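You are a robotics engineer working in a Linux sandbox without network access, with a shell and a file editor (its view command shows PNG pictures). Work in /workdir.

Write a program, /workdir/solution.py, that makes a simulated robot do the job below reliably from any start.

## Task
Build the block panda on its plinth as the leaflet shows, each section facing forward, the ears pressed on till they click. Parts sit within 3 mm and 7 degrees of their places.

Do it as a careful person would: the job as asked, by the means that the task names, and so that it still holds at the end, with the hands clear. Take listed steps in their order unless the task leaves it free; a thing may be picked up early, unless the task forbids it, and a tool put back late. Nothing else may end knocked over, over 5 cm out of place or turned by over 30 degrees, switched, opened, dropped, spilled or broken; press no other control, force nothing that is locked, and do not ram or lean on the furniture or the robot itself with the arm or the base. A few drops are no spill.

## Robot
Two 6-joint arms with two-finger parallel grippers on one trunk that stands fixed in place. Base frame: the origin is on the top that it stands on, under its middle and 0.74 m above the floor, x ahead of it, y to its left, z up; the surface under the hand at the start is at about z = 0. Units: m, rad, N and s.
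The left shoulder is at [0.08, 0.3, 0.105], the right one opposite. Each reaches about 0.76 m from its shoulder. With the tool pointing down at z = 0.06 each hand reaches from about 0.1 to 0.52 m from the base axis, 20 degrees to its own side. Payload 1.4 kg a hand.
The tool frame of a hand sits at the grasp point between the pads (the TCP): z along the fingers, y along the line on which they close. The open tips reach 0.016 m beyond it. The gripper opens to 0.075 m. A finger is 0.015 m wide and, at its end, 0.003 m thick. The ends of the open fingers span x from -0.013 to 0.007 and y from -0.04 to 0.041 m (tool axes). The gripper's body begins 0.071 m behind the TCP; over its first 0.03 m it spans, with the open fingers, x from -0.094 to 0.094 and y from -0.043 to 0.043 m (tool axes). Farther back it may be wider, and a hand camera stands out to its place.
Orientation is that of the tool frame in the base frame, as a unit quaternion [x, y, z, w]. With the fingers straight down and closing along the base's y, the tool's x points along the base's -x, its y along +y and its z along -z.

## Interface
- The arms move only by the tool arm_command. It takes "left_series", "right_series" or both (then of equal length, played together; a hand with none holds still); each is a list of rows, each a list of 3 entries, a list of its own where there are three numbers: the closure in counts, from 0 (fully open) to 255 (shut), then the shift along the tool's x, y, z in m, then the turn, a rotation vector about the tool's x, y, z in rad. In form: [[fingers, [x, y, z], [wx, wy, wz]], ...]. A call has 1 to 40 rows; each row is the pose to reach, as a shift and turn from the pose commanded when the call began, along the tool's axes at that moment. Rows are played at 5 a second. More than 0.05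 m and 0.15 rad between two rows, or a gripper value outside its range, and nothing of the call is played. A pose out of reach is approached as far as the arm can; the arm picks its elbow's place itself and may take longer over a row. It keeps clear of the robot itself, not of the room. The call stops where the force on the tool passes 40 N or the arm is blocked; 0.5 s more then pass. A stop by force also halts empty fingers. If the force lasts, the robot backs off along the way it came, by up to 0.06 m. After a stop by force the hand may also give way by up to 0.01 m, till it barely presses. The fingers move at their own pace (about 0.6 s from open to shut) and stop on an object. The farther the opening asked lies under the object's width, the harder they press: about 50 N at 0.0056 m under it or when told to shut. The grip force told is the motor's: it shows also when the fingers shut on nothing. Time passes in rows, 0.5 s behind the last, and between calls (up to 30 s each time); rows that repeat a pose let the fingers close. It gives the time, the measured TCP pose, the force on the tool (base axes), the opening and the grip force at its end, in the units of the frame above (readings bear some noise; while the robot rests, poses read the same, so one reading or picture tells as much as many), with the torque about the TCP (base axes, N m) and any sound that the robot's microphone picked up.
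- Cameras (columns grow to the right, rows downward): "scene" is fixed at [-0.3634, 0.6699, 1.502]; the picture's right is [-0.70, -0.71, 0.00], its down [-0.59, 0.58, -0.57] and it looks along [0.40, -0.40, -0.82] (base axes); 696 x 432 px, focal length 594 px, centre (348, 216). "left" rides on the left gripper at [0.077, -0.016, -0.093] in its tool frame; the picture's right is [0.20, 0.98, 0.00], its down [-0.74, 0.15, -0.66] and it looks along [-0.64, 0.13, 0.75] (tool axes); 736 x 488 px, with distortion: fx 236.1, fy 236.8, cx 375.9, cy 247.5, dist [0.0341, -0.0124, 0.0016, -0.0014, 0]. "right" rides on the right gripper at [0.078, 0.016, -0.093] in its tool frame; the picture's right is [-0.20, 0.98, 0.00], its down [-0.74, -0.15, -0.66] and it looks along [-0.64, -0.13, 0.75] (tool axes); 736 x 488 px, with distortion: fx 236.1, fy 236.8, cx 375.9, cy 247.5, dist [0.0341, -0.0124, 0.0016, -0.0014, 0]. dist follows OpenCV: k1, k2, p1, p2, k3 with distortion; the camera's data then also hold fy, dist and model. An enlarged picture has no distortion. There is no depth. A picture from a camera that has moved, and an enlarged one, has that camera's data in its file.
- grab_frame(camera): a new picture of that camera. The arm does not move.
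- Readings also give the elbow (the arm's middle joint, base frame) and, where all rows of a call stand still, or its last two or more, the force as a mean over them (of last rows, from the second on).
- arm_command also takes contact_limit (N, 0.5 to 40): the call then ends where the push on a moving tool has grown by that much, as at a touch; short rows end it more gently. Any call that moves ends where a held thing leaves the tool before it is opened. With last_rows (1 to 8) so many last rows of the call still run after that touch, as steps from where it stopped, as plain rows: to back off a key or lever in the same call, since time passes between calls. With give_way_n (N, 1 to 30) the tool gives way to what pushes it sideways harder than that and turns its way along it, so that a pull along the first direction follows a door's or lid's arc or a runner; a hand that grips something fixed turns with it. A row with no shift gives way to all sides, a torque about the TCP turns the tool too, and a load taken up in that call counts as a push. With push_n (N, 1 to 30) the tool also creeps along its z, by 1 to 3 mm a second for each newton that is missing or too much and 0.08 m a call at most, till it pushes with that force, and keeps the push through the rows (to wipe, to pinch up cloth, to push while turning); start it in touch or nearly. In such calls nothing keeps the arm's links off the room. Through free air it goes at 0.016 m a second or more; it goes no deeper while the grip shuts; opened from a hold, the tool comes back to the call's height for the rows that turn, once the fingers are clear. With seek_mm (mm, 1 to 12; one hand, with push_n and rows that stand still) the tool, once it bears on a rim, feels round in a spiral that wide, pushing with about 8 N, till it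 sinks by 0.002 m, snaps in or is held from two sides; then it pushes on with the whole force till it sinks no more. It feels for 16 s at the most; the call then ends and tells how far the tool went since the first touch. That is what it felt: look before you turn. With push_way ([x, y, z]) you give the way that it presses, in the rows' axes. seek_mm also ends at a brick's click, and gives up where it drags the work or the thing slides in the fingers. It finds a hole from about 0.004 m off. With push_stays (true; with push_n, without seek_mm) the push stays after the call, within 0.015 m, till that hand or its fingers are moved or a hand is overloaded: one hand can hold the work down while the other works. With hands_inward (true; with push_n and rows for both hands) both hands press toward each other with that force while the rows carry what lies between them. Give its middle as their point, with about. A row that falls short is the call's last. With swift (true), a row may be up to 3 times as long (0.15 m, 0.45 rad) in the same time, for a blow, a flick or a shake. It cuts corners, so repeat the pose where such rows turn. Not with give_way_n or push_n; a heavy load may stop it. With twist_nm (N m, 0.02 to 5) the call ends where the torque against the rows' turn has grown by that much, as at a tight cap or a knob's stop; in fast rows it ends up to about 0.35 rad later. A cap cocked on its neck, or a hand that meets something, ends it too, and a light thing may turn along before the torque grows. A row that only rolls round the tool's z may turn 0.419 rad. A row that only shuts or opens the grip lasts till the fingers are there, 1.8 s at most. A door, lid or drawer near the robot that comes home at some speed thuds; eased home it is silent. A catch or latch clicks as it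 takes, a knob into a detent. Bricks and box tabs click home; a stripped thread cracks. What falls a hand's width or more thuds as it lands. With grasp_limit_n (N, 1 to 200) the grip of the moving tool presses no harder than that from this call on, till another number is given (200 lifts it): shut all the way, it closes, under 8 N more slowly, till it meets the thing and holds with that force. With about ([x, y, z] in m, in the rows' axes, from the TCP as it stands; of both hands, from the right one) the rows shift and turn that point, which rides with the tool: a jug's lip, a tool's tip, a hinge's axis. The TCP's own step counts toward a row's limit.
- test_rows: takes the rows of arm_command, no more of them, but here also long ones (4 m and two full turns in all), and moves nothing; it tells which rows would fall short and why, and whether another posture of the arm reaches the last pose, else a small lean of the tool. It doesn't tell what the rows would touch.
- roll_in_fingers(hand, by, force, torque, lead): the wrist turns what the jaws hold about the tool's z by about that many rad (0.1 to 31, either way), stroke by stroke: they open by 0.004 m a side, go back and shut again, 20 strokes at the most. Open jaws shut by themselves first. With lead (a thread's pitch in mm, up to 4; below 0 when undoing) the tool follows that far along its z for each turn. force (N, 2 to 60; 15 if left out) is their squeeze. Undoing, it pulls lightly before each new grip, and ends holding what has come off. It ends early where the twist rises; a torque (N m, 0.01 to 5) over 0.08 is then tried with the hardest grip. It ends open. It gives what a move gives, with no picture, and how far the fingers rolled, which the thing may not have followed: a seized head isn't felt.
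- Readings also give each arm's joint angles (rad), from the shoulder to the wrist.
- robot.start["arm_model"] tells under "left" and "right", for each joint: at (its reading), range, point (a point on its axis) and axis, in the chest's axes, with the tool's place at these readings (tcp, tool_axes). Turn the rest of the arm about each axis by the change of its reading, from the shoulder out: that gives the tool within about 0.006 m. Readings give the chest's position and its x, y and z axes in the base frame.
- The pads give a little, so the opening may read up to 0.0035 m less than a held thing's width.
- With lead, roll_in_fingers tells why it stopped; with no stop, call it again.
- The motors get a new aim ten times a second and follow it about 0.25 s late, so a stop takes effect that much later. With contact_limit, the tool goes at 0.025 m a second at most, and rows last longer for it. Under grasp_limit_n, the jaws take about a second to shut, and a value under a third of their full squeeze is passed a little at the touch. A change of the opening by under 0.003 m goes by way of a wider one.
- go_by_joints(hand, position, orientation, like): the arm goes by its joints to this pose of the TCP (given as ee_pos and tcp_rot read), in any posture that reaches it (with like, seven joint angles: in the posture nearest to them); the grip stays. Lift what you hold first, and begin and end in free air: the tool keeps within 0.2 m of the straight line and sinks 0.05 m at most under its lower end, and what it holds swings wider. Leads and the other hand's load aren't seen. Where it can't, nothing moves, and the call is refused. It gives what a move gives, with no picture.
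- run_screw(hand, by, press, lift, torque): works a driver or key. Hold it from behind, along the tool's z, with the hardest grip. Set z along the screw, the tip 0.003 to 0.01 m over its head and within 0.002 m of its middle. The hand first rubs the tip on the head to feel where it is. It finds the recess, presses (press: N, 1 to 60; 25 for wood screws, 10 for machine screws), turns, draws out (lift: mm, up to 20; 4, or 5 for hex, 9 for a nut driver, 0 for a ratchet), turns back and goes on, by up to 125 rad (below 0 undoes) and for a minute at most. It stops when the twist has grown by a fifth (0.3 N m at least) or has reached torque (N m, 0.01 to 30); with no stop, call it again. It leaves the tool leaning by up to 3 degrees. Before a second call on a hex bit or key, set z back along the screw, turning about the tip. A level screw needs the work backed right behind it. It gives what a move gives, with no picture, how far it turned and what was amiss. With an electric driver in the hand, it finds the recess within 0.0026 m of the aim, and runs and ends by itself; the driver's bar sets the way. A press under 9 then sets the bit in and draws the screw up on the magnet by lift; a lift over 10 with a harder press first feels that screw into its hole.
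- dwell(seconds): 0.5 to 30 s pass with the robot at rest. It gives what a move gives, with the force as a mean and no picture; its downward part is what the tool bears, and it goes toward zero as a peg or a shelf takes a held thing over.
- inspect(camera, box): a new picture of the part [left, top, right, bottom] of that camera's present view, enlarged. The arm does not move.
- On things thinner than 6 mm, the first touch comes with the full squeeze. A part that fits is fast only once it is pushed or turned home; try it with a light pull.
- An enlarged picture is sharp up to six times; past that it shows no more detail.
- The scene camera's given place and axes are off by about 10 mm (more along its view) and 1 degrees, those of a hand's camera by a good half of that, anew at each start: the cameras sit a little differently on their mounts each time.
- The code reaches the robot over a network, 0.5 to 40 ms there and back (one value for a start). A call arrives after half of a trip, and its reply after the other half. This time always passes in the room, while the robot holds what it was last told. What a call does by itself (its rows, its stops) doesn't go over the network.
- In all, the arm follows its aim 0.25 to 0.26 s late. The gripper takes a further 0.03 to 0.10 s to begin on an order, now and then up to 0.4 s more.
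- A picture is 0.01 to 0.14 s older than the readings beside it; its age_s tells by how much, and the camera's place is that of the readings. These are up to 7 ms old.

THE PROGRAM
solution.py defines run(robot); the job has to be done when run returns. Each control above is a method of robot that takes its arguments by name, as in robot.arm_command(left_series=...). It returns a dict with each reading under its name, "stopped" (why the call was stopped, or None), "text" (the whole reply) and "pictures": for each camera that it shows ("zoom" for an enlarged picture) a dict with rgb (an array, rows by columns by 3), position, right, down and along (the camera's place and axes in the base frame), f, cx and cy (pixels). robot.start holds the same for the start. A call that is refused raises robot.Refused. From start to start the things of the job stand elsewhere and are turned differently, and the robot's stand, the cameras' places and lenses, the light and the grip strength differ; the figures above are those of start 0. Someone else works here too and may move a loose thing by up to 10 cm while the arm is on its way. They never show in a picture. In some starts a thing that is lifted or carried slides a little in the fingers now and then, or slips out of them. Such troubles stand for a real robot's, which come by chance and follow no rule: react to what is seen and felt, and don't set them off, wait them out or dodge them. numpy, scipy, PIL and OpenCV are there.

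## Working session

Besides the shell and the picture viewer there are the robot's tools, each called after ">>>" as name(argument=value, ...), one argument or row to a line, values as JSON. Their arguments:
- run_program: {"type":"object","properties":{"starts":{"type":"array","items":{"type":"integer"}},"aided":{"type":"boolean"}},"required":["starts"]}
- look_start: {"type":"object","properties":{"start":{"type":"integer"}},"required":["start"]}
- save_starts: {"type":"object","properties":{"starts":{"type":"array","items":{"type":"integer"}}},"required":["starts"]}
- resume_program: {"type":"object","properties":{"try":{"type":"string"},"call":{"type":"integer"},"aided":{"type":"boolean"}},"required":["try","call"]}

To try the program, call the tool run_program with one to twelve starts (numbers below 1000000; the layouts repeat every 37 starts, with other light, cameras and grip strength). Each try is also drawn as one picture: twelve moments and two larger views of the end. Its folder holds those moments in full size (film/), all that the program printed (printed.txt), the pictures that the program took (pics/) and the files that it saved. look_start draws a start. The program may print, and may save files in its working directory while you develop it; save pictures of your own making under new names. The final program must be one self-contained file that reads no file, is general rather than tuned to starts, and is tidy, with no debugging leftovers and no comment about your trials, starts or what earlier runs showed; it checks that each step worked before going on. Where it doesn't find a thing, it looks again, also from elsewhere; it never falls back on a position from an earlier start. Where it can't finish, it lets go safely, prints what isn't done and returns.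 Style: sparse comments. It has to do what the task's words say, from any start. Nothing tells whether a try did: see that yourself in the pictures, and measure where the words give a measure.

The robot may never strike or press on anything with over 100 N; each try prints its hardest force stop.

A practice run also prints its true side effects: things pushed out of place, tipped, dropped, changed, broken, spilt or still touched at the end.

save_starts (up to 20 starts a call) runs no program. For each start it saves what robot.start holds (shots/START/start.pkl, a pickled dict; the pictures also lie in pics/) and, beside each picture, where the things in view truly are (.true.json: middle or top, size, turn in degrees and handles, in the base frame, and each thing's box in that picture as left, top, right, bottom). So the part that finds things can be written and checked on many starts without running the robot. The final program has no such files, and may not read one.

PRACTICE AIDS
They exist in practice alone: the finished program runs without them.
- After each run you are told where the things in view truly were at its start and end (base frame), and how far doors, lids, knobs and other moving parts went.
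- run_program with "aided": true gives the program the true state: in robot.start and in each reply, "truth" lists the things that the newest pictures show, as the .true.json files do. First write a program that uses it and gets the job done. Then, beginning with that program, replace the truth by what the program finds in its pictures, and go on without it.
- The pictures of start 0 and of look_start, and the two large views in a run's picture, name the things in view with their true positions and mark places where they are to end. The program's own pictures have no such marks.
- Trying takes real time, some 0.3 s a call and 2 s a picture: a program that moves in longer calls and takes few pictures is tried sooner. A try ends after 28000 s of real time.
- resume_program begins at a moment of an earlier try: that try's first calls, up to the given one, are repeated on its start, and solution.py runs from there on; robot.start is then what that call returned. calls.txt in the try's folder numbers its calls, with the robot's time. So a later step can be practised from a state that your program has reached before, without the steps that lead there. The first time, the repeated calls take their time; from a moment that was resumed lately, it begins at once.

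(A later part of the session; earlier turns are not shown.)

View /workdir/m.png

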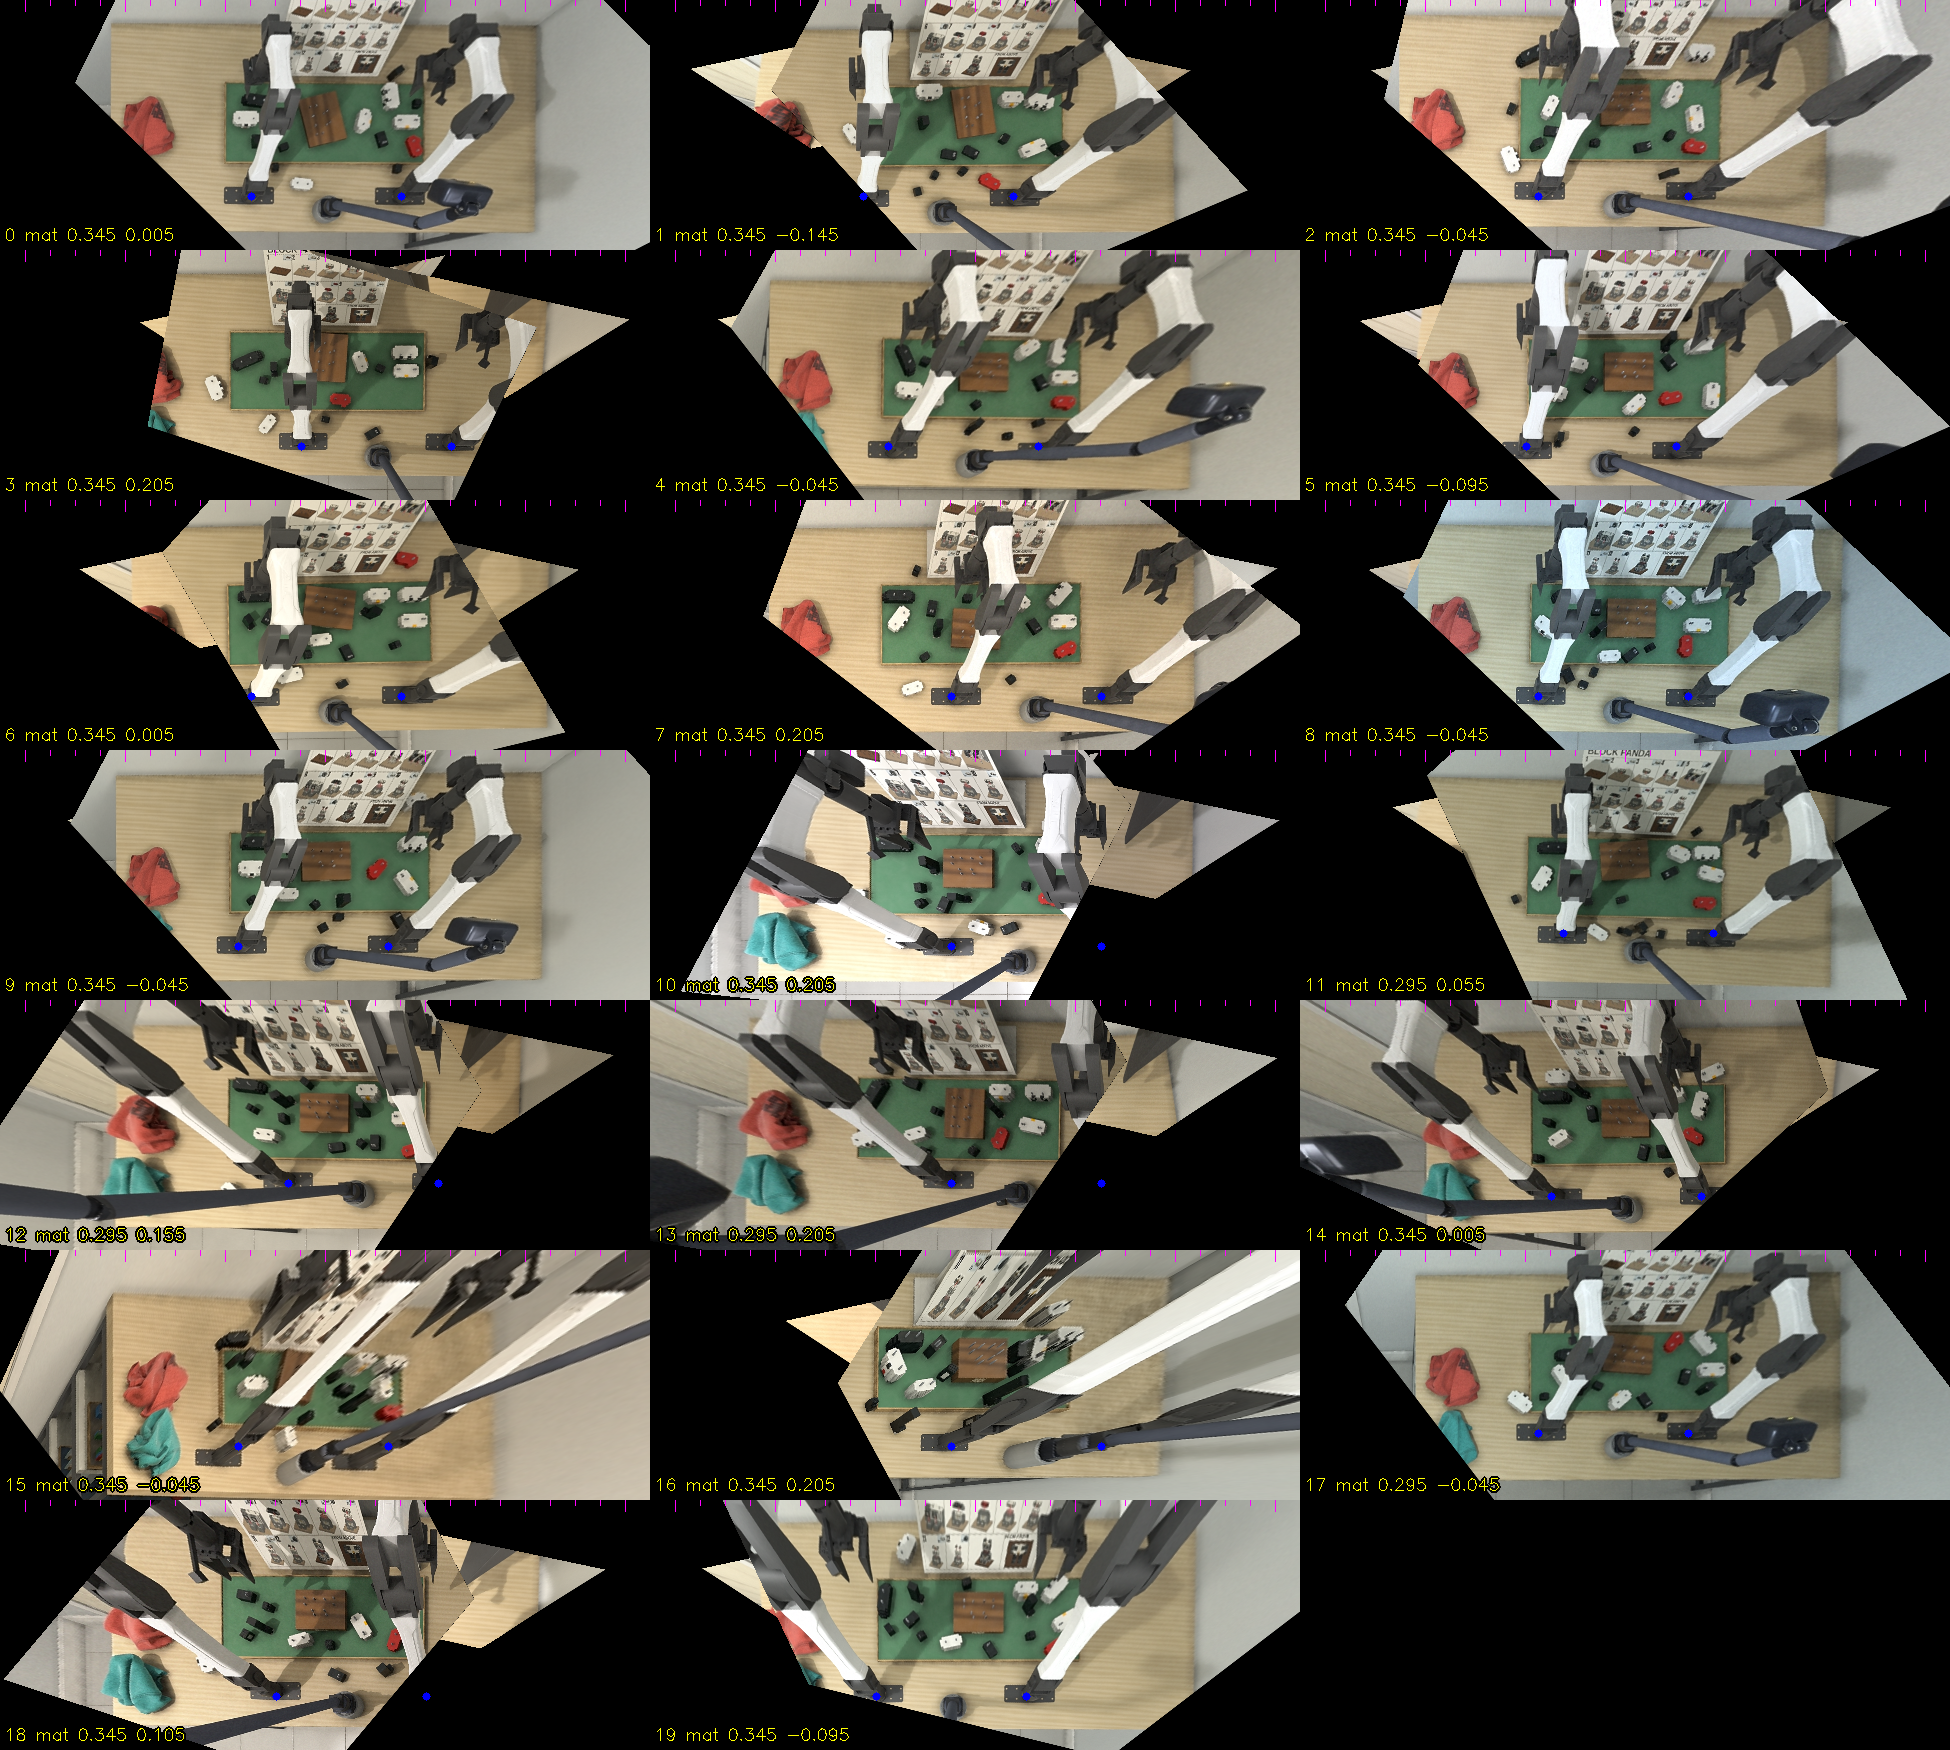

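```bash
cd /workdir; wc -l src/*.py; cat src/e_room.py
```

```text
   113 src/a_base.py
   173 src/b_parts.py
    61 src/c_arm.py
   441 src/d_vision.py
   253 src/e_room.py
   390 src/f_plan.py
   199 src/g_arm.py
   500 src/h_sight.py
   516 src/i_job.py
  2646 total
# ---------------------------------------------------------------- keeping clear

def balls(points, radius):
    points = np.reshape(points, (-1, 3))
    return np.c_[points, np.full(len(points), radius)]


def moved(M, B):
    P = apply(M, B[:, :3])
    return np.concatenate([P, np.broadcast_to(B[:, 3:], P.shape[:-1] + (1,))], -1)


def finger_balls():
    out = []
    for z in np.array([16, 11, 5, -1, -7, -13, -21, -30, -39, -48, -56, -70]) * MM:
        a, b, t = [np.interp(-z, -FINGER[:, 0], column) for column in FINGER.T[1:]]
        step = 7 * MM + (16 * MM - z) / 10
        out += [balls([[x, t, z] for x in spaced(a, b, step)], (16 * MM - z) / 40),
                balls([[x, 0, z] for x in spaced(a, b, 2.5 * step)], 0)]
    return np.concatenate(out)


FINGER_BALLS = finger_balls()
BODY_BALLS = np.r_[balls([[x, y, -.082] for x in spaced(-.084, -.004, .02) for y in spaced(-.04, .04, .02)], .018),
                   balls(spaced([-.044, 0, -.115], [-.044, 0, -.175], .02), .038), balls([-.08, 0, -.115], .028)]
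CAMERA_BALLS = np.r_[balls([.085, -.017, -.102], .02), balls(spaced([-.01, 0, -.117], [.07, -.015, -.107], .012), .01)]
LINK_BALLS = {1: balls(spaced([0, 0, 0], [0, 0, UPPER_ARM], .04), .045),
              2: np.r_[balls(spaced([.04, 0, .05], [FOREARM[0], 0, FOREARM[1]], .035), .045), balls([0, 0, 0], .055)],
              3: balls([[0, 0, -.035], [0, 0, -WRIST], [.06, 0, -WRIST]], .045)}


def hand_balls(hand, gap):
    finger = FINGER_BALLS + [0, gap / 2, 0, 0]
    return np.r_[finger, finger * [1, -1, 1, 1], BODY_BALLS, CAMERA_BALLS * [1, SIDE[hand], 1, 1]]


@functools.lru_cache(None)
def part_balls(shape):
    return balls(np.r_[skin(shape.lo, shape.hi, .012), shape.pegs + [0, 0, PEG_HEIGHT]], 1 * MM)


def solid(pose, lo, hi, rounding=0.):
    """A rounded box as one row: axes, middle, half size, rounding."""
    lo, hi = np.array(lo, float), np.array(hi, float)
    return np.r_[pose[:3, :3].ravel(), apply(pose, (lo + hi) / 2), (hi - lo) / 2, rounding]


def solids(shape, pose):
    return [solid(pose, lo, hi, RIB * (k < len(shape.boxes)) / 2) for k, (lo, hi) in enumerate(shape.hull)]


def box_distance(P, S):
    """From each of the points to each of the solids."""
    R = S[:, :9].reshape(-1, 3, 3)
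    d = abs(P @ R - S[:, None, 9:12] @ R) - S[:, None, 12:15]
    return np.sqrt((np.maximum(d, 0) ** 2).sum(2)) + np.minimum(d.max(2), 0) - S[:, 15:]


def clearance(B, S, enough=.03):
    """How far a set of balls, or each of an array of such sets, is from the solids."""
    flat = B.reshape(-1, 4)
    out = np.full(len(flat), enough)
    lo, hi = flat[:, :3].min(0), flat[:, :3].max(0)
    reach = flat[:, 3].max() + enough
    half = (abs(S[:, :9]).reshape(-1, 3, 3) @ S[:, 12:15, None])[..., 0] + S[:, 15:] + reach
    near = ((S[:, 9:12] + half > lo) & (S[:, 9:12] - half < hi)).all(1)
    if len(flat) < 1000:
        if near.any():
            out = np.minimum(out, box_distance(flat[:, :3], S[near]).min(0) - flat[:, 3])
    else:
        x, y, z, r = np.ascontiguousarray(flat.T)
        for s, h in zip(S[near], half[near] - reach + enough):
            k = np.flatnonzero((z - r < s[11] + h[2]) & (abs(x - s[9]) - r < h[0]) & (abs(y - s[10]) - r < h[1]))
            out[k] = np.minimum(out[k], box_distance(flat[k, :3], s[None])[0] - r[k])
    return out.reshape(B.shape[:-1]).min(-1)


HERE = np.eye(4)
STAND = [solid(HERE, (-2, -2, -1), (2, 2, 0)),
         solid(HERE, (-.012, -.012, -.1), (.012, .012, .06), .038), solid(HERE, (-.1, 0, .1), (0, 0, .7), .025),
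         *[solid(shift(.06, y), *box) for y in (.3, -.3) for box in
           [((-.037, -.101, 0), (.037, .101, .012)), ((0, 0, .012), (0, 0, .1), .058)]]]
MAT_SIZE = np.array([.308, .778, .009])
RIM_WIDTH, RIM_HEIGHT, MAT_TO_WALL = 6 * MM, 13 * MM, .41
LEAFLET_WIDTH, LEAFLET_LENGTH, LEAFLET_LEAN = .42, .3, 25 * DEG
GRID_STEP = 5 * MM
GRID = np.stack(np.meshgrid(spaced(-.1, .75, GRID_STEP), spaced(-.8, .85, GRID_STEP), 0, indexing='ij'), -1)[:, :, 0]


def mat_solids(pose):
    w, d = MAT_SIZE[:2] / 2
    rims = [solid(pose @ turn(2, k * np.pi / 2), (a, -b - RIM_WIDTH, 0), (a + RIM_WIDTH, b + RIM_WIDTH, RIM_HEIGHT))
            for k, (a, b) in enumerate([(w, d), (d, w)] * 2)]
    return rims + [solid(pose, (-w, -d, 0), (w, d, MAT_SIZE[2])), solid(pose, (MAT_TO_WALL, -2, 0), (1, 2, 2))]


def leaflet_solids(pose, extra=0.):
    """The leaflet's frame lies at the middle of its foot, with x to its back."""
    w = LEAFLET_WIDTH / 2 + extra
    return [solid(pose @ turn(1, LEAFLET_LEAN), (0, -w, 0), (.01, w, LEAFLET_LENGTH), 3 * MM),
            solid(pose, (0, -w, 0), (.19, w, .006)), solid(pose, (.08, -w, 0), (.19, w, .17))]


class Thing:
    def __init__(self, kind, pose):
        self.kind, self.shape, self.pose = kind, SHAPES[kind], pose
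        self.step, self.lead, self.looks = None, 0, 0

    def middle(self):
        return apply(self.pose, self.shape.middle)

    def body(self):
        return self.shape, self.pose

    def upright(self):
        return self.pose[2, 2] > .8

    def way(self):
        return nearest_rest(self.shape, self.pose)

    def overlaps(self, other):
        inner = skin(self.shape.lo + 5 * MM, self.shape.hi - 5 * MM, .008)
        inner = inner[box_distance(inner, np.array(solids(self.shape, HERE))).min(0) < -4 * MM]
        return clearance(balls(apply(self.pose, inner), 0), np.array(solids(*other.body()))) < -2 * MM


def lying(shape, way):
    """The pose of a part turned that way, resting on the ground with its middle over the origin."""
    M = way @ frame(-shape.middle)
    return shift(z=-apply(M, shape.corners)[:, 2].min()) @ M


@functools.lru_cache(None)
def rests(shape):
    """The ways in which a part can lie on level ground; the first is upright."""
    planes = np.unique(np.round(ConvexHull(shape.corners).equations, 5), axis=0)
    normals, heights = planes[:, :3], -planes @ [*shape.middle, 1]
    feet = shape.middle + normals * heights[:, None]
    downs = normals[((feet @ normals.T + planes[:, 3]).max(1) < .02 * MM) & (normals[:, 2] > -.9)]
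    return [HERE] + [frame(R=Rotation.align_vectors([UP], [-down])[0].as_matrix()) for down in downs]


def nearest_rest(shape, pose):
    return max(rests(shape), key=lambda way: way[2, :3] @ pose[2, :3])


def settled(shape, pose):
    """The pose into which a part falls that is let go with an edge on the ground."""
    P = apply(pose, shape.corners)
    return about(P[P[:, 2].argmin()], swing(pose[:3, :3] @ nearest_rest(shape, pose)[2, :3], UP)) @ pose


def widened(S, margin):
    return np.array(S) + np.eye(16)[15] * margin


class Room:
    """What is known to stand on the table."""

    def __init__(self):
        self.things, self.held = [], []
        self.plinth = self.mat = self.leaflet = None
        self.floor = np.zeros(GRID.shape[:2])

    def obstacles(self, without=(), extra=()):
        out = STAND + list(extra)
        if self.mat is not None:
            out += mat_solids(self.mat)
        out += leaflet_solids(shift(.46), .6) if self.leaflet is None else leaflet_solids(self.leaflet)
        return np.array(out + [s for t in self.things if t not in without for s in solids(t.shape, t.pose)])

    def level(self, point):
        """The height of the surface under the point."""
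        on_mat = self.mat is not None and (abs(apply(inv(self.mat), point))[:2] < MAT_SIZE[:2] / 2).all()
        tops = [apply(t.pose, hi)[2] for t in self.built().values() if t.pose[2, 3] < point[2] + .015
                for lo, hi in t.shape.boxes if (abs(apply(inv(t.pose), point) - (lo + hi) / 2) < (hi - lo) / 2)[:2].all()]
        return max([MAT_SIZE[2] * on_mat] + tops)

    def built(self):
        return {t.step: t for t in self.things if t.step is not None}

    def loose(self, kind=None):
        return [t for t in self.things if t.step is None and kind in (None, t.kind)]

    def place(self, n):
        return self.plinth.pose @ STEPS[n].place

    def move_stack(self, pose):
        motion = pose @ inv(self.plinth.pose)
        for thing in self.built().values():
            thing.pose = pose if thing is self.plinth else motion @ thing.pose

    def seen_free(self, point):
        """Whether the ground has been seen around there."""
        i, j = np.round((point[:2] - GRID[0, 0, :2]) / GRID_STEP).astype(int)
        return (self.floor[i - 8:i + 9, j - 8:j + 9] > 0).mean() > .8


PARKED = np.array([-.85, -.15, 1.65, .75, np.pi / 2, 0])


class Chain:
    """An arm's geometry. Its joint angles are the true ones: the readings plus the zero offsets."""

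    def __init__(self, hand):
        self.hand, self.offsets = hand, np.zeros(6)
        self.q = PARKED
        self.gap, self.other = WIDEST, None

    def tool(self, q=None):
        return links(self.hand, self.q if q is None else q)[-1]

    def slack(self, q):
        """How far the joints are from their limits, and the elbow from being straight."""
        r = q - self.offsets
        return np.nan_to_num(np.minimum(np.minimum(r - JOINT_LOW, JOINT_HIGH - r).min(-1), (q[..., 2] - .4) / 2), nan=-9)

    def reserve(self, q):
        """How much further the wrist may bend; the command has to lead the soft joint by some degrees."""
        return JOINT_HIGH[3] - 3 * DEG - np.nan_to_num(q[..., 3]) + self.offsets[3]

    def solve(self, M, pivot=None):
        """Joints for the pose, leaning outward about the pivot as far as the wrist's limit asks; and that lean."""
        pivot, total = M[:3, 3] if pivot is None else pivot, 0
        for _ in range(12):
            q = joints_for(self.hand, M)
            over = -self.reserve(q)
            if over < 2e-3:
                break
            pan = -SIDE[self.hand] * q[0]
            M = about(pivot, np.array([np.sin(pan), -np.cos(pan), 0]) * over * .7) @ M
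            total += over * .7
        return (q if self.slack(q) > 0 else None), total

    def body(self, q, gap, load=None):
        L = links(self.hand, q)
        hand = hand_balls(self.hand, gap)
        return moved(L[-1], hand if load is None else np.r_[hand, load]), [moved(L[k], b) for k, b in LINK_BALLS.items()]

    def outline(self, q=None):
        """The whole arm as a few solids."""
        L = links(self.hand, self.q if q is None else q)
        return [solid(L[1], (0, 0, 0), (0, 0, UPPER_ARM), .05), solid(L[2], (0, 0, .02), (FOREARM[0], 0, FOREARM[1]), .045),
                solid(L[3], (0, 0, -WRIST), (.06, 0, 0), .045), solid(L[6], (-.08, -.04, -.18), (.085, .04, 0), .025)]

    def surroundings(self, room, without=()):
        """The obstacles, with the other arm at its rest."""
        return room.obstacles(without, widened(self.other.outline(PARKED), .025))

    def clear(self, q, gap, S, load=None):
        hand, (upper, *rest) = self.body(q, gap, load)
        own = solid(links(self.hand, q)[1], (0, 0, 0), (0, 0, UPPER_ARM), .048)
        return min(clearance(hand, np.r_[S, [own]]), clearance(np.concatenate([upper[4:], *rest]), S))
```

```bash
cd /workdir; cat src/h_sight.py
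```

```text
# ---------------------------------------------------------------- finding things

KIT = collections.Counter(s.kind for s in STEPS)
KINDS_OF = {WHITE: ('hip', 'belly', 'snout', 'eyes', 'head'), BLACK: ('arm', 'leg', 'foot', 'shoulder', 'ear'),
            RED: ('scarf',), BROWN: ('plinth',)}
LEANING = [turn(axis, angle * DEG) for axis in (0, 1) for angle in (-18, 18)]
PIXEL = .35 * MM
SURE = 900
CELLS = GRID[2::4, 2::4].reshape(-1, 3)
Guess = collections.namedtuple('Guess', 'score kind rigid match')


def around(point, radius):
    return point + radius * AROUND


def slid(view, gain, shape, pose, reach):
    """The score and pose of the part where it fits best, moved level by so much at most."""
    middle = apply(pose, shape.middle)
    pixels = reach * view.K[0, 0] / norm(middle - view.pose[:3, 3])
    score, uv = slide(view, gain, [(shape, pose)], int(pixels) + 1)
    return score, frame(view.on_level(view.project(middle) + uv, middle[2]) - middle) @ pose


def alike(a, b):
    """Whether two guesses mean the same."""
    D = inv(a.rigid.pose) @ b.rigid.pose
    ways = [D, D @ HALF_TURN] if a.kind in SYMMETRIC else [D]
    return a.kind == b.kind and any(norm(rotvec(W)) < 25 * DEG for W in ways)


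def guesses(view, point, reach, kinds, ways, level, others, belief):
    """What lies at that point and how, the likeliest first."""
    small = view.scaled(.25)
    gain, trials = gains(small, others), []
    for kind, way in [(kind, way) for kind in kinds for way in ways(SHAPES[kind])]:
        shape = SHAPES[kind]
        rest = shift(z=level) @ lying(shape, way)
        spot = view.on_level(view.project(point), apply(rest, shape.middle)[2]) * [1, 1, 0]
        yaws = np.arange(0, 180 if kind in SYMMETRIC else 360, 12) * DEG
        ring = [slid(small, gain, shape, frame(spot) @ turn(2, yaw) @ rest, reach) for yaw in yaws]
        trials += [(score, kind, pose) for k, (score, pose) in enumerate(ring)
                   if score > 0 and score >= max(ring[(k + n) % len(ring)][0] for n in (-2, -1, 1, 2))]
    trials.sort(key=lambda t: -t[0])
    out = []
    for score, kind, pose in trials[:10]:
        if score > .8 * trials[0][0]:
            rigid = Rigid(pose, [(SHAPES[kind], HERE)], belief)
            align(view, [rigid], others, COARSE + MIDDLE)
            m = match(view.scaled(.5), rigid.placed(), others)
            out.append(Guess(m.gain - m.misfit, kind, rigid, m))
    return sorted(out, key=lambda g: -g.score)


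def outline_fit(frames, poses, inside, outside, evidence):
    """The pose at which the evidence is high at the points inside and low at those outside."""
    points, signs = np.r_[inside, outside], np.r_[np.ones(len(inside)) / len(inside), -np.ones(len(outside)) / len(outside)]
    score = 0
    for view in frames:
        field = cv2.copyMakeBorder(evidence(classify(view.rgb)) * view.valid, 1, 1, 1, 1, cv2.BORDER_CONSTANT)
        u, v = np.moveaxis(np.clip(view.project(apply(poses, points)) + 1.5, 0, np.add(view.size, 1)).astype(int), -1, 0)
        score = score + field[v, u] @ signs
    return poses[np.argmax(score)]


def viewpoints(arm, targets, rng):
    """Postures in which the camera looks down on one of the targets, with the hand well above the table."""
    n = 6000
    targets = rng.choice(targets, n)
    rays = rng.uniform([-.7, -.62, 1], [.7, -.45, 1], (n, 3))
    spots = apply(arm.mount, rays * (rng.uniform(.2, .36, n) / norm(rays))[:, None])
    M = np.tile(HERE, (n, 1, 1))
    angles = rng.uniform([-np.pi, -.75, -.5], [np.pi, .45, .5], (n, 3))
    M[:, :3, :3] = Rotation.from_euler('ZYX', angles).as_matrix() @ DOWN[:3, :3]
    M[:, :3, 3] = targets - (M[:, :3, :3] @ spots[..., None])[..., 0]
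    Q = joints_for(arm.hand, M)
    return Q[(arm.slack(Q) > 10 * DEG) & (M[:, 2, 3] > HEADROOM + 5 * MM) & (M[:, 0, 3] > -.03)][:300]


class Sight:
    """Looks around with the hand cameras and keeps the room up to date."""

    def __init__(self, room, arms, planner):
        self.room, self.arms, self.planner = room, arms, planner
        self.sightings, self.frames, self.puzzles, self.learning = [], [], [], True
        self.wanted, self.breadth = np.ones(len(CELLS)), .56

    def in_zone(self, points):
        """Whether the points lie over the part of the table that is searched."""
        x, y = np.moveaxis(points[..., :2] - ([.345, .05] if self.room.mat is None else self.room.mat[:2, 3]), -1, 0)
        return (points[..., 0] > -.075) & (x < MAT_TO_WALL - .025) & (abs(y) < self.breadth)

    def travel(self, arm, goal, load=None, alone=True):
        """Takes the arm there; as a rule the other arm first goes to its rest."""
        if alone and goal is not PARKED and abs(arm.other.q - PARKED).max() > .2:
            self.travel(arm.other, PARKED)
        for _ in range(3):
            points = self.planner.route(arm, goal, max(arm.gap, arm.opening()), load)
            if points is None:
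                raise Trouble(f'the {arm.hand} arm finds no free way')
            if arm.play(arm.eased(points)) not in (None, OUT_OF_REACH):
                break
            if apart(arm.tool(), arm.tool(goal)) < 18 * MM:
                return
        raise Trouble(f'the {arm.hand} arm was stopped on its way')

    def quality(self, arm, Q, points):
        """How well each of the points shows from each of these postures; and the directions to the camera."""
        cameras = np.array([arm.tool(q) @ arm.mount for q in Q], np.float32)
        back = cameras[:, None, :3, 3] - np.float32(points)
        X = -back @ cameras[:, :3, :3]
        distance = norm(X)
        x, y = (X[..., k] / np.maximum(X[..., 2], 1e-3) for k in (0, 1))
        inside = (abs(x) < 1.1) & (y > -.92) & (y < -.26)
        back /= distance[..., None]
        return inside * np.clip((.45 - distance) / .15, 0, 1) * np.clip((back[..., 2] - .5) / .15, 0, 1), back

    def visit(self, targets, worth, arms=None, points=()):
        """Goes to the viewpoint of most worth that is free and has these points in open view; tells which arm went."""
        options = []
        for arm in arms or self.arms:
            Q = viewpoints(arm, targets, self.planner.rng)
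            if len(Q):
                way = norm(Q - arm.q)
                value = worth(arm, Q) * (way > .5) / (1 + .05 * way + .25 * (abs(arm.other.q - PARKED).max() > .2))
                options += [(v, arm, q) for v, q in zip(value, Q) if v > 0]
        S = self.room.obstacles()

        def free(arm, q):
            eye = (arm.tool(q) @ arm.mount)[:3, 3]
            lines = [balls(p + np.outer(np.linspace(.2, 1, 20), eye - p), 0) for p in points]
            return (self.in_zone(arm.tool(q)[:3, 3]) and arm.clear(q, WIDEST, np.r_[S, arm.other.outline(PARKED)]) > .025
                    and all(clearance(B, S) > .004 for B in lines))

        ranked = (option[1:] for option in sorted(options, key=lambda o: -o[0]) if free(*option[1:]))
        for arm, q in itertools.islice(ranked, 3):
            with contextlib.suppress(Trouble):
                arm.open_to(WIDEST)
                self.travel(arm, q)
                return arm
        return None

    def look_at(self, points, facing=None, arms=None, open_view=True):
        """Brings a camera to where it sees all these points, if need be from before or behind along that axis."""
        def worth(arm, Q):
            quality, back = self.quality(arm, Q, points)
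            square = 1 if facing is None else np.minimum(abs(back[:, 0] @ facing), .65) ** 2
            return quality.min(1) * square * self.planner.rng.uniform(.8, 1, len(Q))
        return self.visit(points[:1], worth, arms, points[:open_view])

    def picture(self, arm, points=None):
        """A picture with all but the open table masked."""
        view = arm.hide_hand(arm.shoot(points))
        S = STAND[1:] + arm.other.outline() + arm.outline()[:2]
        if self.room.leaflet is not None:
            S += leaflet_solids(self.room.leaflet)
        view.valid *= ~view.cover(widened(S, 2 * MM)) & self.in_zone(view.on_level(view.pixels(), 0))
        return view

    def neighbours(self, view, without=()):
        """The known bodies that may show in the view."""
        def shows(t):
            distance = norm(t.middle() - view.pose[:3, 3])
            reach = 1.5 * (t.shape.radius + PEG_HEIGHT) * view.K[0, 0] / distance
            return (abs(view.project(t.middle()) - np.divide(view.size, 2)) < np.divide(view.size, 2) + reach).all()
        return [t.body() for t in self.room.things if t not in without and shows(t)]

    def level_of(self, thing):
        """How high an upright thing's base should be, and the doubt about that in mm."""
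        if self.room.mat is None or thing is self.room.plinth:
            return MAT_SIZE[2] - thing.shape.lo[2], 3 if self.room.mat is None else .7
        levels = [self.room.level(p) for p in apply(thing.pose, corners(thing.shape.lo - .008, thing.shape.hi + .008))]
        return np.mean(levels) - thing.shape.lo[2], .7 if np.ptp(levels) == 0 else 6

    def learn(self, arm, thing, rigid, camera):
        thing.pose = rigid.pose
        if self.learning:
            self.sightings.append(sighting(arm, thing, rigid, camera))

    def settle(self, view=None, arm=None):
        if self.learning:
            self.sightings = [s for s in self.sightings if s.thing in self.room.things]
            calibrate(self.arms, self.sightings, self.level_of)
        if view:
            view.pose = arm.camera()

    def blobs(self, view):
        """Patches of the parts' colours that nothing known explains: point, radius, colour, and whether they show whole."""
        p = classify(smooth(view.rgb, .7))
        ground = view.on_level(view.pixels(), .015)
        size = norm(ground - view.pose[:3, 3]) / view.K[0, 0]
        d = Drawing(view, self.neighbours(view), False)
        drawn = ~np.isin(d.colour[d.group], (OTHER,) if self.learning else (OTHER, BROWN))[d.face]
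        free = (view.valid > .9) & (cv2.distanceTransform(np.uint8(~drawn), cv2.DIST_L2, 3) * size > 4 * MM) & (size < 2.2 * MM)
        inside = cv2.distanceTransform(np.uint8(np.pad(view.valid > .9, 1)), cv2.DIST_L2, 3)[1:-1, 1:-1] * size
        out = []
        for colour in KINDS_OF:
            evidence = p[..., colour] + p[..., GREY] / 2 * (colour <= BLACK)
            depth = cv2.distanceTransform(np.uint8((smooth(evidence, 1.5) > .5) & free), cv2.DIST_L2, 3) * size
            count, label = cv2.connectedComponents(np.uint8(depth > 3.5 * MM))
            for k in (label == n for n in range(1, count)):
                if depth[k].max() > 7 * MM:
                    points = ground[k]
                    centre = points[np.argmin(norm(points - points.mean(0)) - depth[k])]
                    out.append((centre, norm(points - centre).max() + 4 * MM, colour, (inside[k] > 8 * MM).mean() > .9, k.sum()))
        return [b[:4] for b in sorted(out, key=lambda b: -b[4])]

    def identify(self, arm, point, radius, kinds, without=(), belief=spread([15, 15, 5], [2, 2, 15])):
        """Enlarges the spot and tells what lies there, with its lead over the next best guess."""
        radius = min(radius, max(SHAPES[k].radius for k in kinds)) + .03
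        view = self.picture(arm, around(point, radius)).facing(point, radius, PIXEL * max(1, radius / .1))
        others, level = self.neighbours(view, without), self.room.level(point)
        found = guesses(view, point, radius / 2, kinds, lambda shape: [HERE], level, others, belief)
        further = [(lambda shape: rests(shape)[1:], 1 if 'foot' in kinds else .36), (lambda shape: LEANING, .27)]
        for ways, enough in further * ('plinth' not in kinds):
            if not found or found[0].match.edges < enough:
                found += guesses(view, point, radius / 2, kinds, ways, level, others, spread([15, 15, 6], [10, 10, 15]))
                found.sort(key=lambda g: -g.score)
        if not found or found[0].match.colour < .8:
            return None, 0
        align(view, [found[0].rigid], others, FINE)
        return found[0], min([found[0].score - g.score for g in found if not alike(g, found[0])], default=np.inf)

    def find_plinth(self, arm, view):
        """Finds the plinth with little trust in the arm's own geometry."""
        patch = next((b for b in self.blobs(view) if b[2] == BROWN and b[1] > .07), None)
        best, lead = self.identify(arm, patch[0], 1, ['plinth'], belief=spread(30, [6, 6, 15])) if patch else (None, 0)
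        if not best or best.match.seen < .5 or lead < 500 or best.rigid.pose[2, 2] < .9:
            return False
        self.learn(arm, self.room.plinth, best.rigid, arm.camera())
        calibrate(self.arms, self.sightings, self.level_of)
        return True

    def get_bearings(self):
        """Finds the cameras' mounts, the plinth, the arms' zero offsets, the mat and the leaflet."""
        room = self.room
        room.plinth = Thing('plinth', shift(.35, .05, .025))
        room.plinth.step = 0
        for arm in self.arms:
            tips, found = [], 0
            for n in range(12):
                spot = room.plinth.middle() + self.planner.rng.uniform(-.03, .03, 3) * [1, 6, 0] * (n > 3 and not found)
                if found >= 3 or not self.look_at(np.r_[[spot], spot + AROUND * [.06, .06, 0]], arms=[arm]):
                    continue
                if len(tips) < 3:
                    tips.append(arm.shoot(apply(arm.tool(), corners((-.03, -.055, -.03), (.02, .055, .03)))))
                    if len(tips) == 3:
                        arm.find_mount(tips)
                view = self.overview(arm)
                arm.gains = arm.gains * colour_cast(view)
                found += self.find_plinth(arm, view)
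            if not found:
                raise Trouble('the plinth is not to be seen')
        room.things.append(room.plinth)
        self.find_furniture()

    def overview(self, arm):
        view = self.picture(arm)
        if self.learning:
            self.frames.append((arm, arm.reading, view))
        return view

    def find_furniture(self):
        """Fits the mat and the leaflet to the pictures taken so far."""
        for arm, reading, view in self.frames:
            view.pose = arm.camera(reading)
        views = [view.scaled(.5) for *_, view in self.frames]
        edge = skin([*-MAT_SIZE[:2] / 2, 0], [*MAT_SIZE[:2] / 2, .02], .02)
        out = np.sign(edge) * np.isclose(abs(edge), MAT_SIZE / 2) * [1, 1, 0]
        edge, out = edge[out.any(1)] * [1, 1, 0] + [0, 0, MAT_SIZE[2]], out[out.any(1)]
        mat = self.room.plinth.middle() * [1, 1, 0]
        for reach, band in ((.12, .03), (.02, .008)):
            poses = np.array([frame(mat + [x, y, 0]) for x in spaced(-reach, reach, reach / 8) for y in spaced(-reach, reach, reach / 8)])
            self.room.mat = outline_fit(views, poses, np.concatenate([edge - out * band * k for k in (.2, .6, 1)]),
                                        np.concatenate([edge + out * band * k for k in (.2, .6, 1)]),
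                                        lambda p: p[..., MAT] - p[..., WOOD] - p[..., BROWN])
            mat = self.room.mat[:3, 3]
        w = LEAFLET_WIDTH / 2
        face = [[0, s * y, z] for s in (1, -1) for y in spaced(w - .055, w + .055, .01) for z in (.02, .05, .08)]
        face = apply(turn(1, LEAFLET_LEAN), face + [[0, y, z] for y in spaced(.01 - w, w - .01, .02) for z in (.008, .02)])
        floor = [[x, y, 0] for y in spaced(-w, w, .02) for x in (-.008, -.02)]
        poses = np.array([frame(mat + [x, y, 0]) for x in spaced(.165, .24, .005) for y in spaced(-.15, .15, .005)])
        self.room.leaflet = outline_fit(views, poses, face[abs(face[:, 1]) < w], np.r_[face[abs(face[:, 1]) > w], floor],
                                        lambda p: .5 - p[..., MAT] - p[..., WOOD])

    def note_floor(self, arm, view):
        """Marks where the ground shows bare, and what need not be looked at again."""
        p = classify(smooth(view.rgb, .7))
        drawn = Drawing(view, self.neighbours(view), False).face > 0
        bare = (p[..., MAT] + p[..., WOOD] > .5) * view.valid
        points = GRID.reshape(-1, 3) + [0, 0, MAT_SIZE[2] / 2]
        near = norm(points - view.pose[:3, 3]) < .4
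        u, v = np.clip(view.project(points) + 1.5, 0, np.add(view.size, 1)).astype(int).T
        self.room.floor += (np.pad(bare, 1)[v, u] * near).reshape(self.room.floor.shape)
        seen = np.pad(bare + drawn * .3, 1)[v, u].reshape(self.room.floor.shape)[2::4, 2::4].ravel() * near.reshape(self.room.floor.shape)[2::4, 2::4].ravel()
        self.wanted *= (1 - .9 * seen.clip(0, 1)) * (1 - .4 * self.quality(arm, [arm.q], CELLS)[0][0])

    def recheck(self, arm, view):
        """Fits the loose things that should show in a whole picture, and forgets those that are gone."""
        for thing in list(self.room.things if self.learning else self.room.loose()):
            u, v = view.project(thing.middle()).astype(int)
            distance = norm(thing.middle() - view.pose[:3, 3])
            if not (0 <= u < view.size[0] and 0 <= v < view.size[1] and view.valid[v, u] and distance < .36):
                continue
            steep = view.pose[2, 3] - thing.middle()[2] > .45 * distance
            near = view.facing(thing.middle(), thing.shape.radius + .02, max(2 * PIXEL, thing.shape.radius / 100))
            others = self.neighbours(near, [thing])
            if match(near.scaled(.5), [thing.body()], others).seen < .85:
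                continue
            rigid = Rigid(thing.pose, [(thing.shape, HERE)], spread([5, 5, 3], [2, 2, 4]))
            align(near, [rigid], others, [(.5, 2, False, True, 1), (.5, 1.5, True, False, 2), (1, 1.5, True, False, 2), (1, 1, True, False, 2)])
            m = match(near.scaled(.5), rigid.placed(), others)
            if m.colour > .8 and m.edges > .2 and steep:
                if self.learning or apart(rigid.pose, thing.pose) > 6 * MM:
                    self.learn(arm, thing, rigid, view.pose)
            elif m.colour < (.8 if steep else .4) and m.edges < .2 and thing.step is None:
                self.forget(thing)

    def forget(self, thing):
        self.room.things.remove(thing)
        self.suspect(thing.middle())

    def suspect(self, point):
        """Has the search begin around there."""
        self.room.floor[norm(GRID - point * [1, 1, 0]) < .05] = 0
        self.wanted += 10 * np.exp(-(norm(CELLS - point * [1, 1, 0]) / .12) ** 2)
        self.puzzles = [p for p in self.puzzles if norm((p - point)[:2]) > .15]

    def missing(self):
        return KIT - collections.Counter(t.kind for t in self.room.things + self.room.held)

    def admit(self, arm, guess, lead):
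        """Enters a part into the room, in the stead of any that was thought to lie there."""
        thing = Thing(guess.kind, guess.rigid.pose)
        thing.lead = lead
        self.room.things = [t for t in self.room.things if t.step is not None or not thing.overlaps(t)] + [thing]
        self.learn(arm, thing, guess.rigid, arm.camera())
        return thing

    def scan(self, arm):
        """Takes in what the camera shows from where it is."""
        view = self.overview(arm)
        self.recheck(arm, view)
        self.settle(view, arm)
        self.note_floor(arm, view)
        tried = []
        for _ in range(12):
            patch = next((b for b in self.blobs(view) if b[2] != BROWN and all(norm(b[0] - p) > .02 for p in tried)), None)
            if patch is None:
                break
            point, radius, colour, whole = patch
            tried.append(point)
            failures = sum(norm(p - point) < .04 for p in self.puzzles)
            kinds = [k for k in KINDS_OF[colour] if KIT[k] > sum(t.kind == k for t in self.room.built().values())]
            if not kinds or failures > 2 and not set(kinds) & set(self.missing()):
                continue
            best, lead = self.identify(arm, point, radius, kinds) if whole else (None, 0)
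            if best and best.match.seen > .8 and best.match.edges > .25:
                self.admit(arm, best, lead)
                self.settle(view, arm)
            else:
                hopeless = whole and (not best or best.match.edges < .1)
                self.wanted += (norm(CELLS - point * [1, 1, 0]) < .03) * (.5 if hopeless else 3) / (1 + failures) ** 3
                self.puzzles.append(point)

    def second_look(self, thing):
        """Looks at a doubtful part from its front or back."""
        thing.looks += 1
        arm = self.look_at(np.r_[[thing.middle()], around(thing.middle(), thing.shape.radius * .7)], thing.pose[:3, 1])
        if arm:
            colour = next(c for c in KINDS_OF if thing.kind in KINDS_OF[c])
            best, lead = self.identify(arm, thing.middle(), thing.shape.radius, KINDS_OF[colour], [thing])
            if not best or best.match.edges < .12:
                self.forget(thing)
            elif best.match.seen > .8 and best.match.edges > .25:
                same = alike(best, Guess(0, thing.kind, thing, None))
                if same or lead > thing.lead / 2:
                    self.room.things.remove(thing)
                    self.admit(arm, best, lead + thing.lead * same).looks = thing.looks
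            self.scan(arm)

    def search(self, enough, views=40):
        """Looks around till that holds and no part is in doubt; tells whether it holds."""
        for n in range(views):
            count = collections.Counter(t.kind for t in self.room.things)
            doubtful = [t for t in self.room.loose() if t.looks < 3 and (t.lead < SURE or count[t.kind] > KIT[t.kind])]
            if doubtful and (enough() or sum(count.values()) >= len(STEPS)):
                self.second_look(min(doubtful, key=lambda t: (t.looks, t.lead)))
            elif enough():
                return True
            else:
                if n % 20 == 19:
                    self.breadth = min(self.breadth + .1, .76)
                    self.wanted += self.likelihood()
                self.explore(self.wanted)
        return enough()

    def find_fallen(self, kind, point):
        """Looks whether a part that fell from there lies on what is built, and has the search begin below."""
        self.suspect(point)
        tops = [apply(t.pose, UP * (t.shape.hi[2] + .012)) for n, t in self.room.built().items() if n]
        for top in sorted(tops, key=lambda top: norm(top - point)):
            if kind in self.missing() and norm((top - point)[:2]) < .08 and self.room.level(top + UP) < top[2]:
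                arm = self.look_at(np.r_[[top], around(top, .03)])
                best, lead = self.identify(arm, top, 1, [kind]) if arm else (None, 0)
                if best and best.match.seen > .8 and best.match.edges > .25:
                    self.admit(arm, best, lead)

    def likelihood(self):
        """How likely a part is in each cell of the table."""
        away = abs(CELLS - self.room.mat[:3, 3] + [.045, 0, 0])
        behind = (abs(apply(inv(self.room.leaflet), CELLS)[:, :2] - [.2, 0]) < [.2, LEAFLET_WIDTH / 2]).all(1)
        return np.exp(-(away[:, 0] / .36) ** 4 - (away[:, 1] / self.breadth) ** 6) * ~behind + 1e-4

    def explore(self, wanted, arms=None):
        """Takes the view that shows the most of what is wanted."""
        wanted = wanted * self.in_zone(CELLS)
        targets = self.planner.rng.choice(CELLS, 500, p=wanted / wanted.sum())
        arm = self.visit(targets, lambda arm, Q: self.quality(arm, Q, targets)[0].mean(1), arms)
        if arm:
            self.scan(arm)

    def survey(self):
        self.get_bearings()
        self.wanted = self.likelihood()
        for arm in np.repeat(self.arms[::-1], 3):
            self.explore(self.wanted * (1.1 + SIDE[arm.hand] * np.tanh(CELLS[:, 1] / .1)), [arm])
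        self.search(lambda: not self.missing())
        self.find_furniture()
        self.settle()
        self.learning, self.frames = False, []

    def fit_stack(self, view, n, belief, others, starts):
        """Fits the plinth with all that is built on it, given a belief about the place of step n."""
        built, pivot = self.room.built().values(), self.room.place(n)
        stack = Rigid(pivot, [(t.shape, inv(pivot) @ t.pose) for t in built], belief)
        m = refit(view, stack, others + self.neighbours(view, built), starts, .18)
        way = offset(pivot, stack.pose)
        if m.edges < .07 or way @ belief @ way > 64:
            raise Lost('the plinth is not where it was')
        self.room.move_stack(stack.pose @ inv(STEPS[n].place))
        return m

    def find_stack(self):
        """Looks at the plinth from some way off, and searches for it if it has been moved."""
        plinth = self.room.plinth
        for n in range(6):
            spot = plinth.middle() + self.planner.rng.uniform(-.08, .08, 3) * [1, 1, 0] * (n > 1)
            arm = self.look_at(np.r_[[spot], spot + AROUND * [.06, .06, 0]], open_view=False)
            if not arm:
                continue
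            view = self.picture(arm)
            small, old = view.scaled(.5), plinth.pose
            gain = gains(small)
            moved_to = max((slid(small, gain, plinth.shape, old @ turn(2, a), .12) for a in np.arange(-40, 41, 4) * DEG),
                           key=lambda s: s[0])[1]
            for pose in (old, moved_to):
                self.room.move_stack(pose)
                try:
                    if self.fit_stack(view, 0, spread([8, 8, 3], [1, 1, 4]), [], level_starts(8 * MM)).edges > .18:
                        return self.scan(arm)
                except Lost:
                    pass
            self.room.move_stack(old)
        raise Trouble('the plinth is not to be seen')

    def side_view(self, before):
        """A picture of all that is built, at right angles to those before; its pose is given in the plinth's frame."""
        plinth = self.room.plinth
        middle = apply(plinth.pose, [0, .02, .075])

        def worth(arm, Q):
            eyes = apply(inv(plinth.pose), np.array([(arm.tool(q) @ arm.mount)[:3, 3] for q in Q]) - middle + plinth.pose[:3, 3])
            side = [abs(eyes @ unit(np.cross(UP, view.pose[:3, 2]))) for view in before] or [norm(eyes[:, :2])]
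            return np.minimum(np.min(side, 0) / norm(eyes), .8) ** 2 * np.minimum(norm(eyes), .32)

        arm = self.visit([middle], worth, points=[middle + .13 * UP])
        if not arm:
            raise Trouble('no camera gets a view of the panda')
        outline = np.concatenate([apply(t.pose, t.shape.corners) for t in self.room.built().values()])
        view = arm.hide_hand(arm.shoot((outline[:, None] + .015 * AROUND).reshape(-1, 3))).facing(middle, .15, .5 * MM)
        self.fit_stack(view, SHOULDER, spread(6, 1), [], level_starts(6 * MM))
        view.pose = inv(plinth.pose) @ view.pose
        return view

    def audit(self):
        """Measures the whole panda from two sides; tells for each step how far it is off, and by what angle."""
        built, views = self.room.built(), []
        for _ in range(2):
            views.append(self.side_view(views))
        rigids = [Rigid(step.place, [(SHAPES[step.kind], HERE)], spread([.7, .7, .15], [.1, .1, 1])) for step in STEPS]
        align_jointly(views, rigids, [step.base for step in STEPS])
        plinth, errors = self.room.plinth.pose, []
        for n, r in enumerate(rigids):
            built[n].pose = plinth @ r.pose
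            others = [other.placed()[0] for other in rigids if other is not r]
            shown = [m.edges for m in (match(view, r.placed(), others) for view in views) if m.seen > .3]
            d = offset(r.expected, r.pose)
            errors.append((np.inf if max(shown, default=1) < .05 else norm(d[:3]), norm(d[3:])))
        return errors
```

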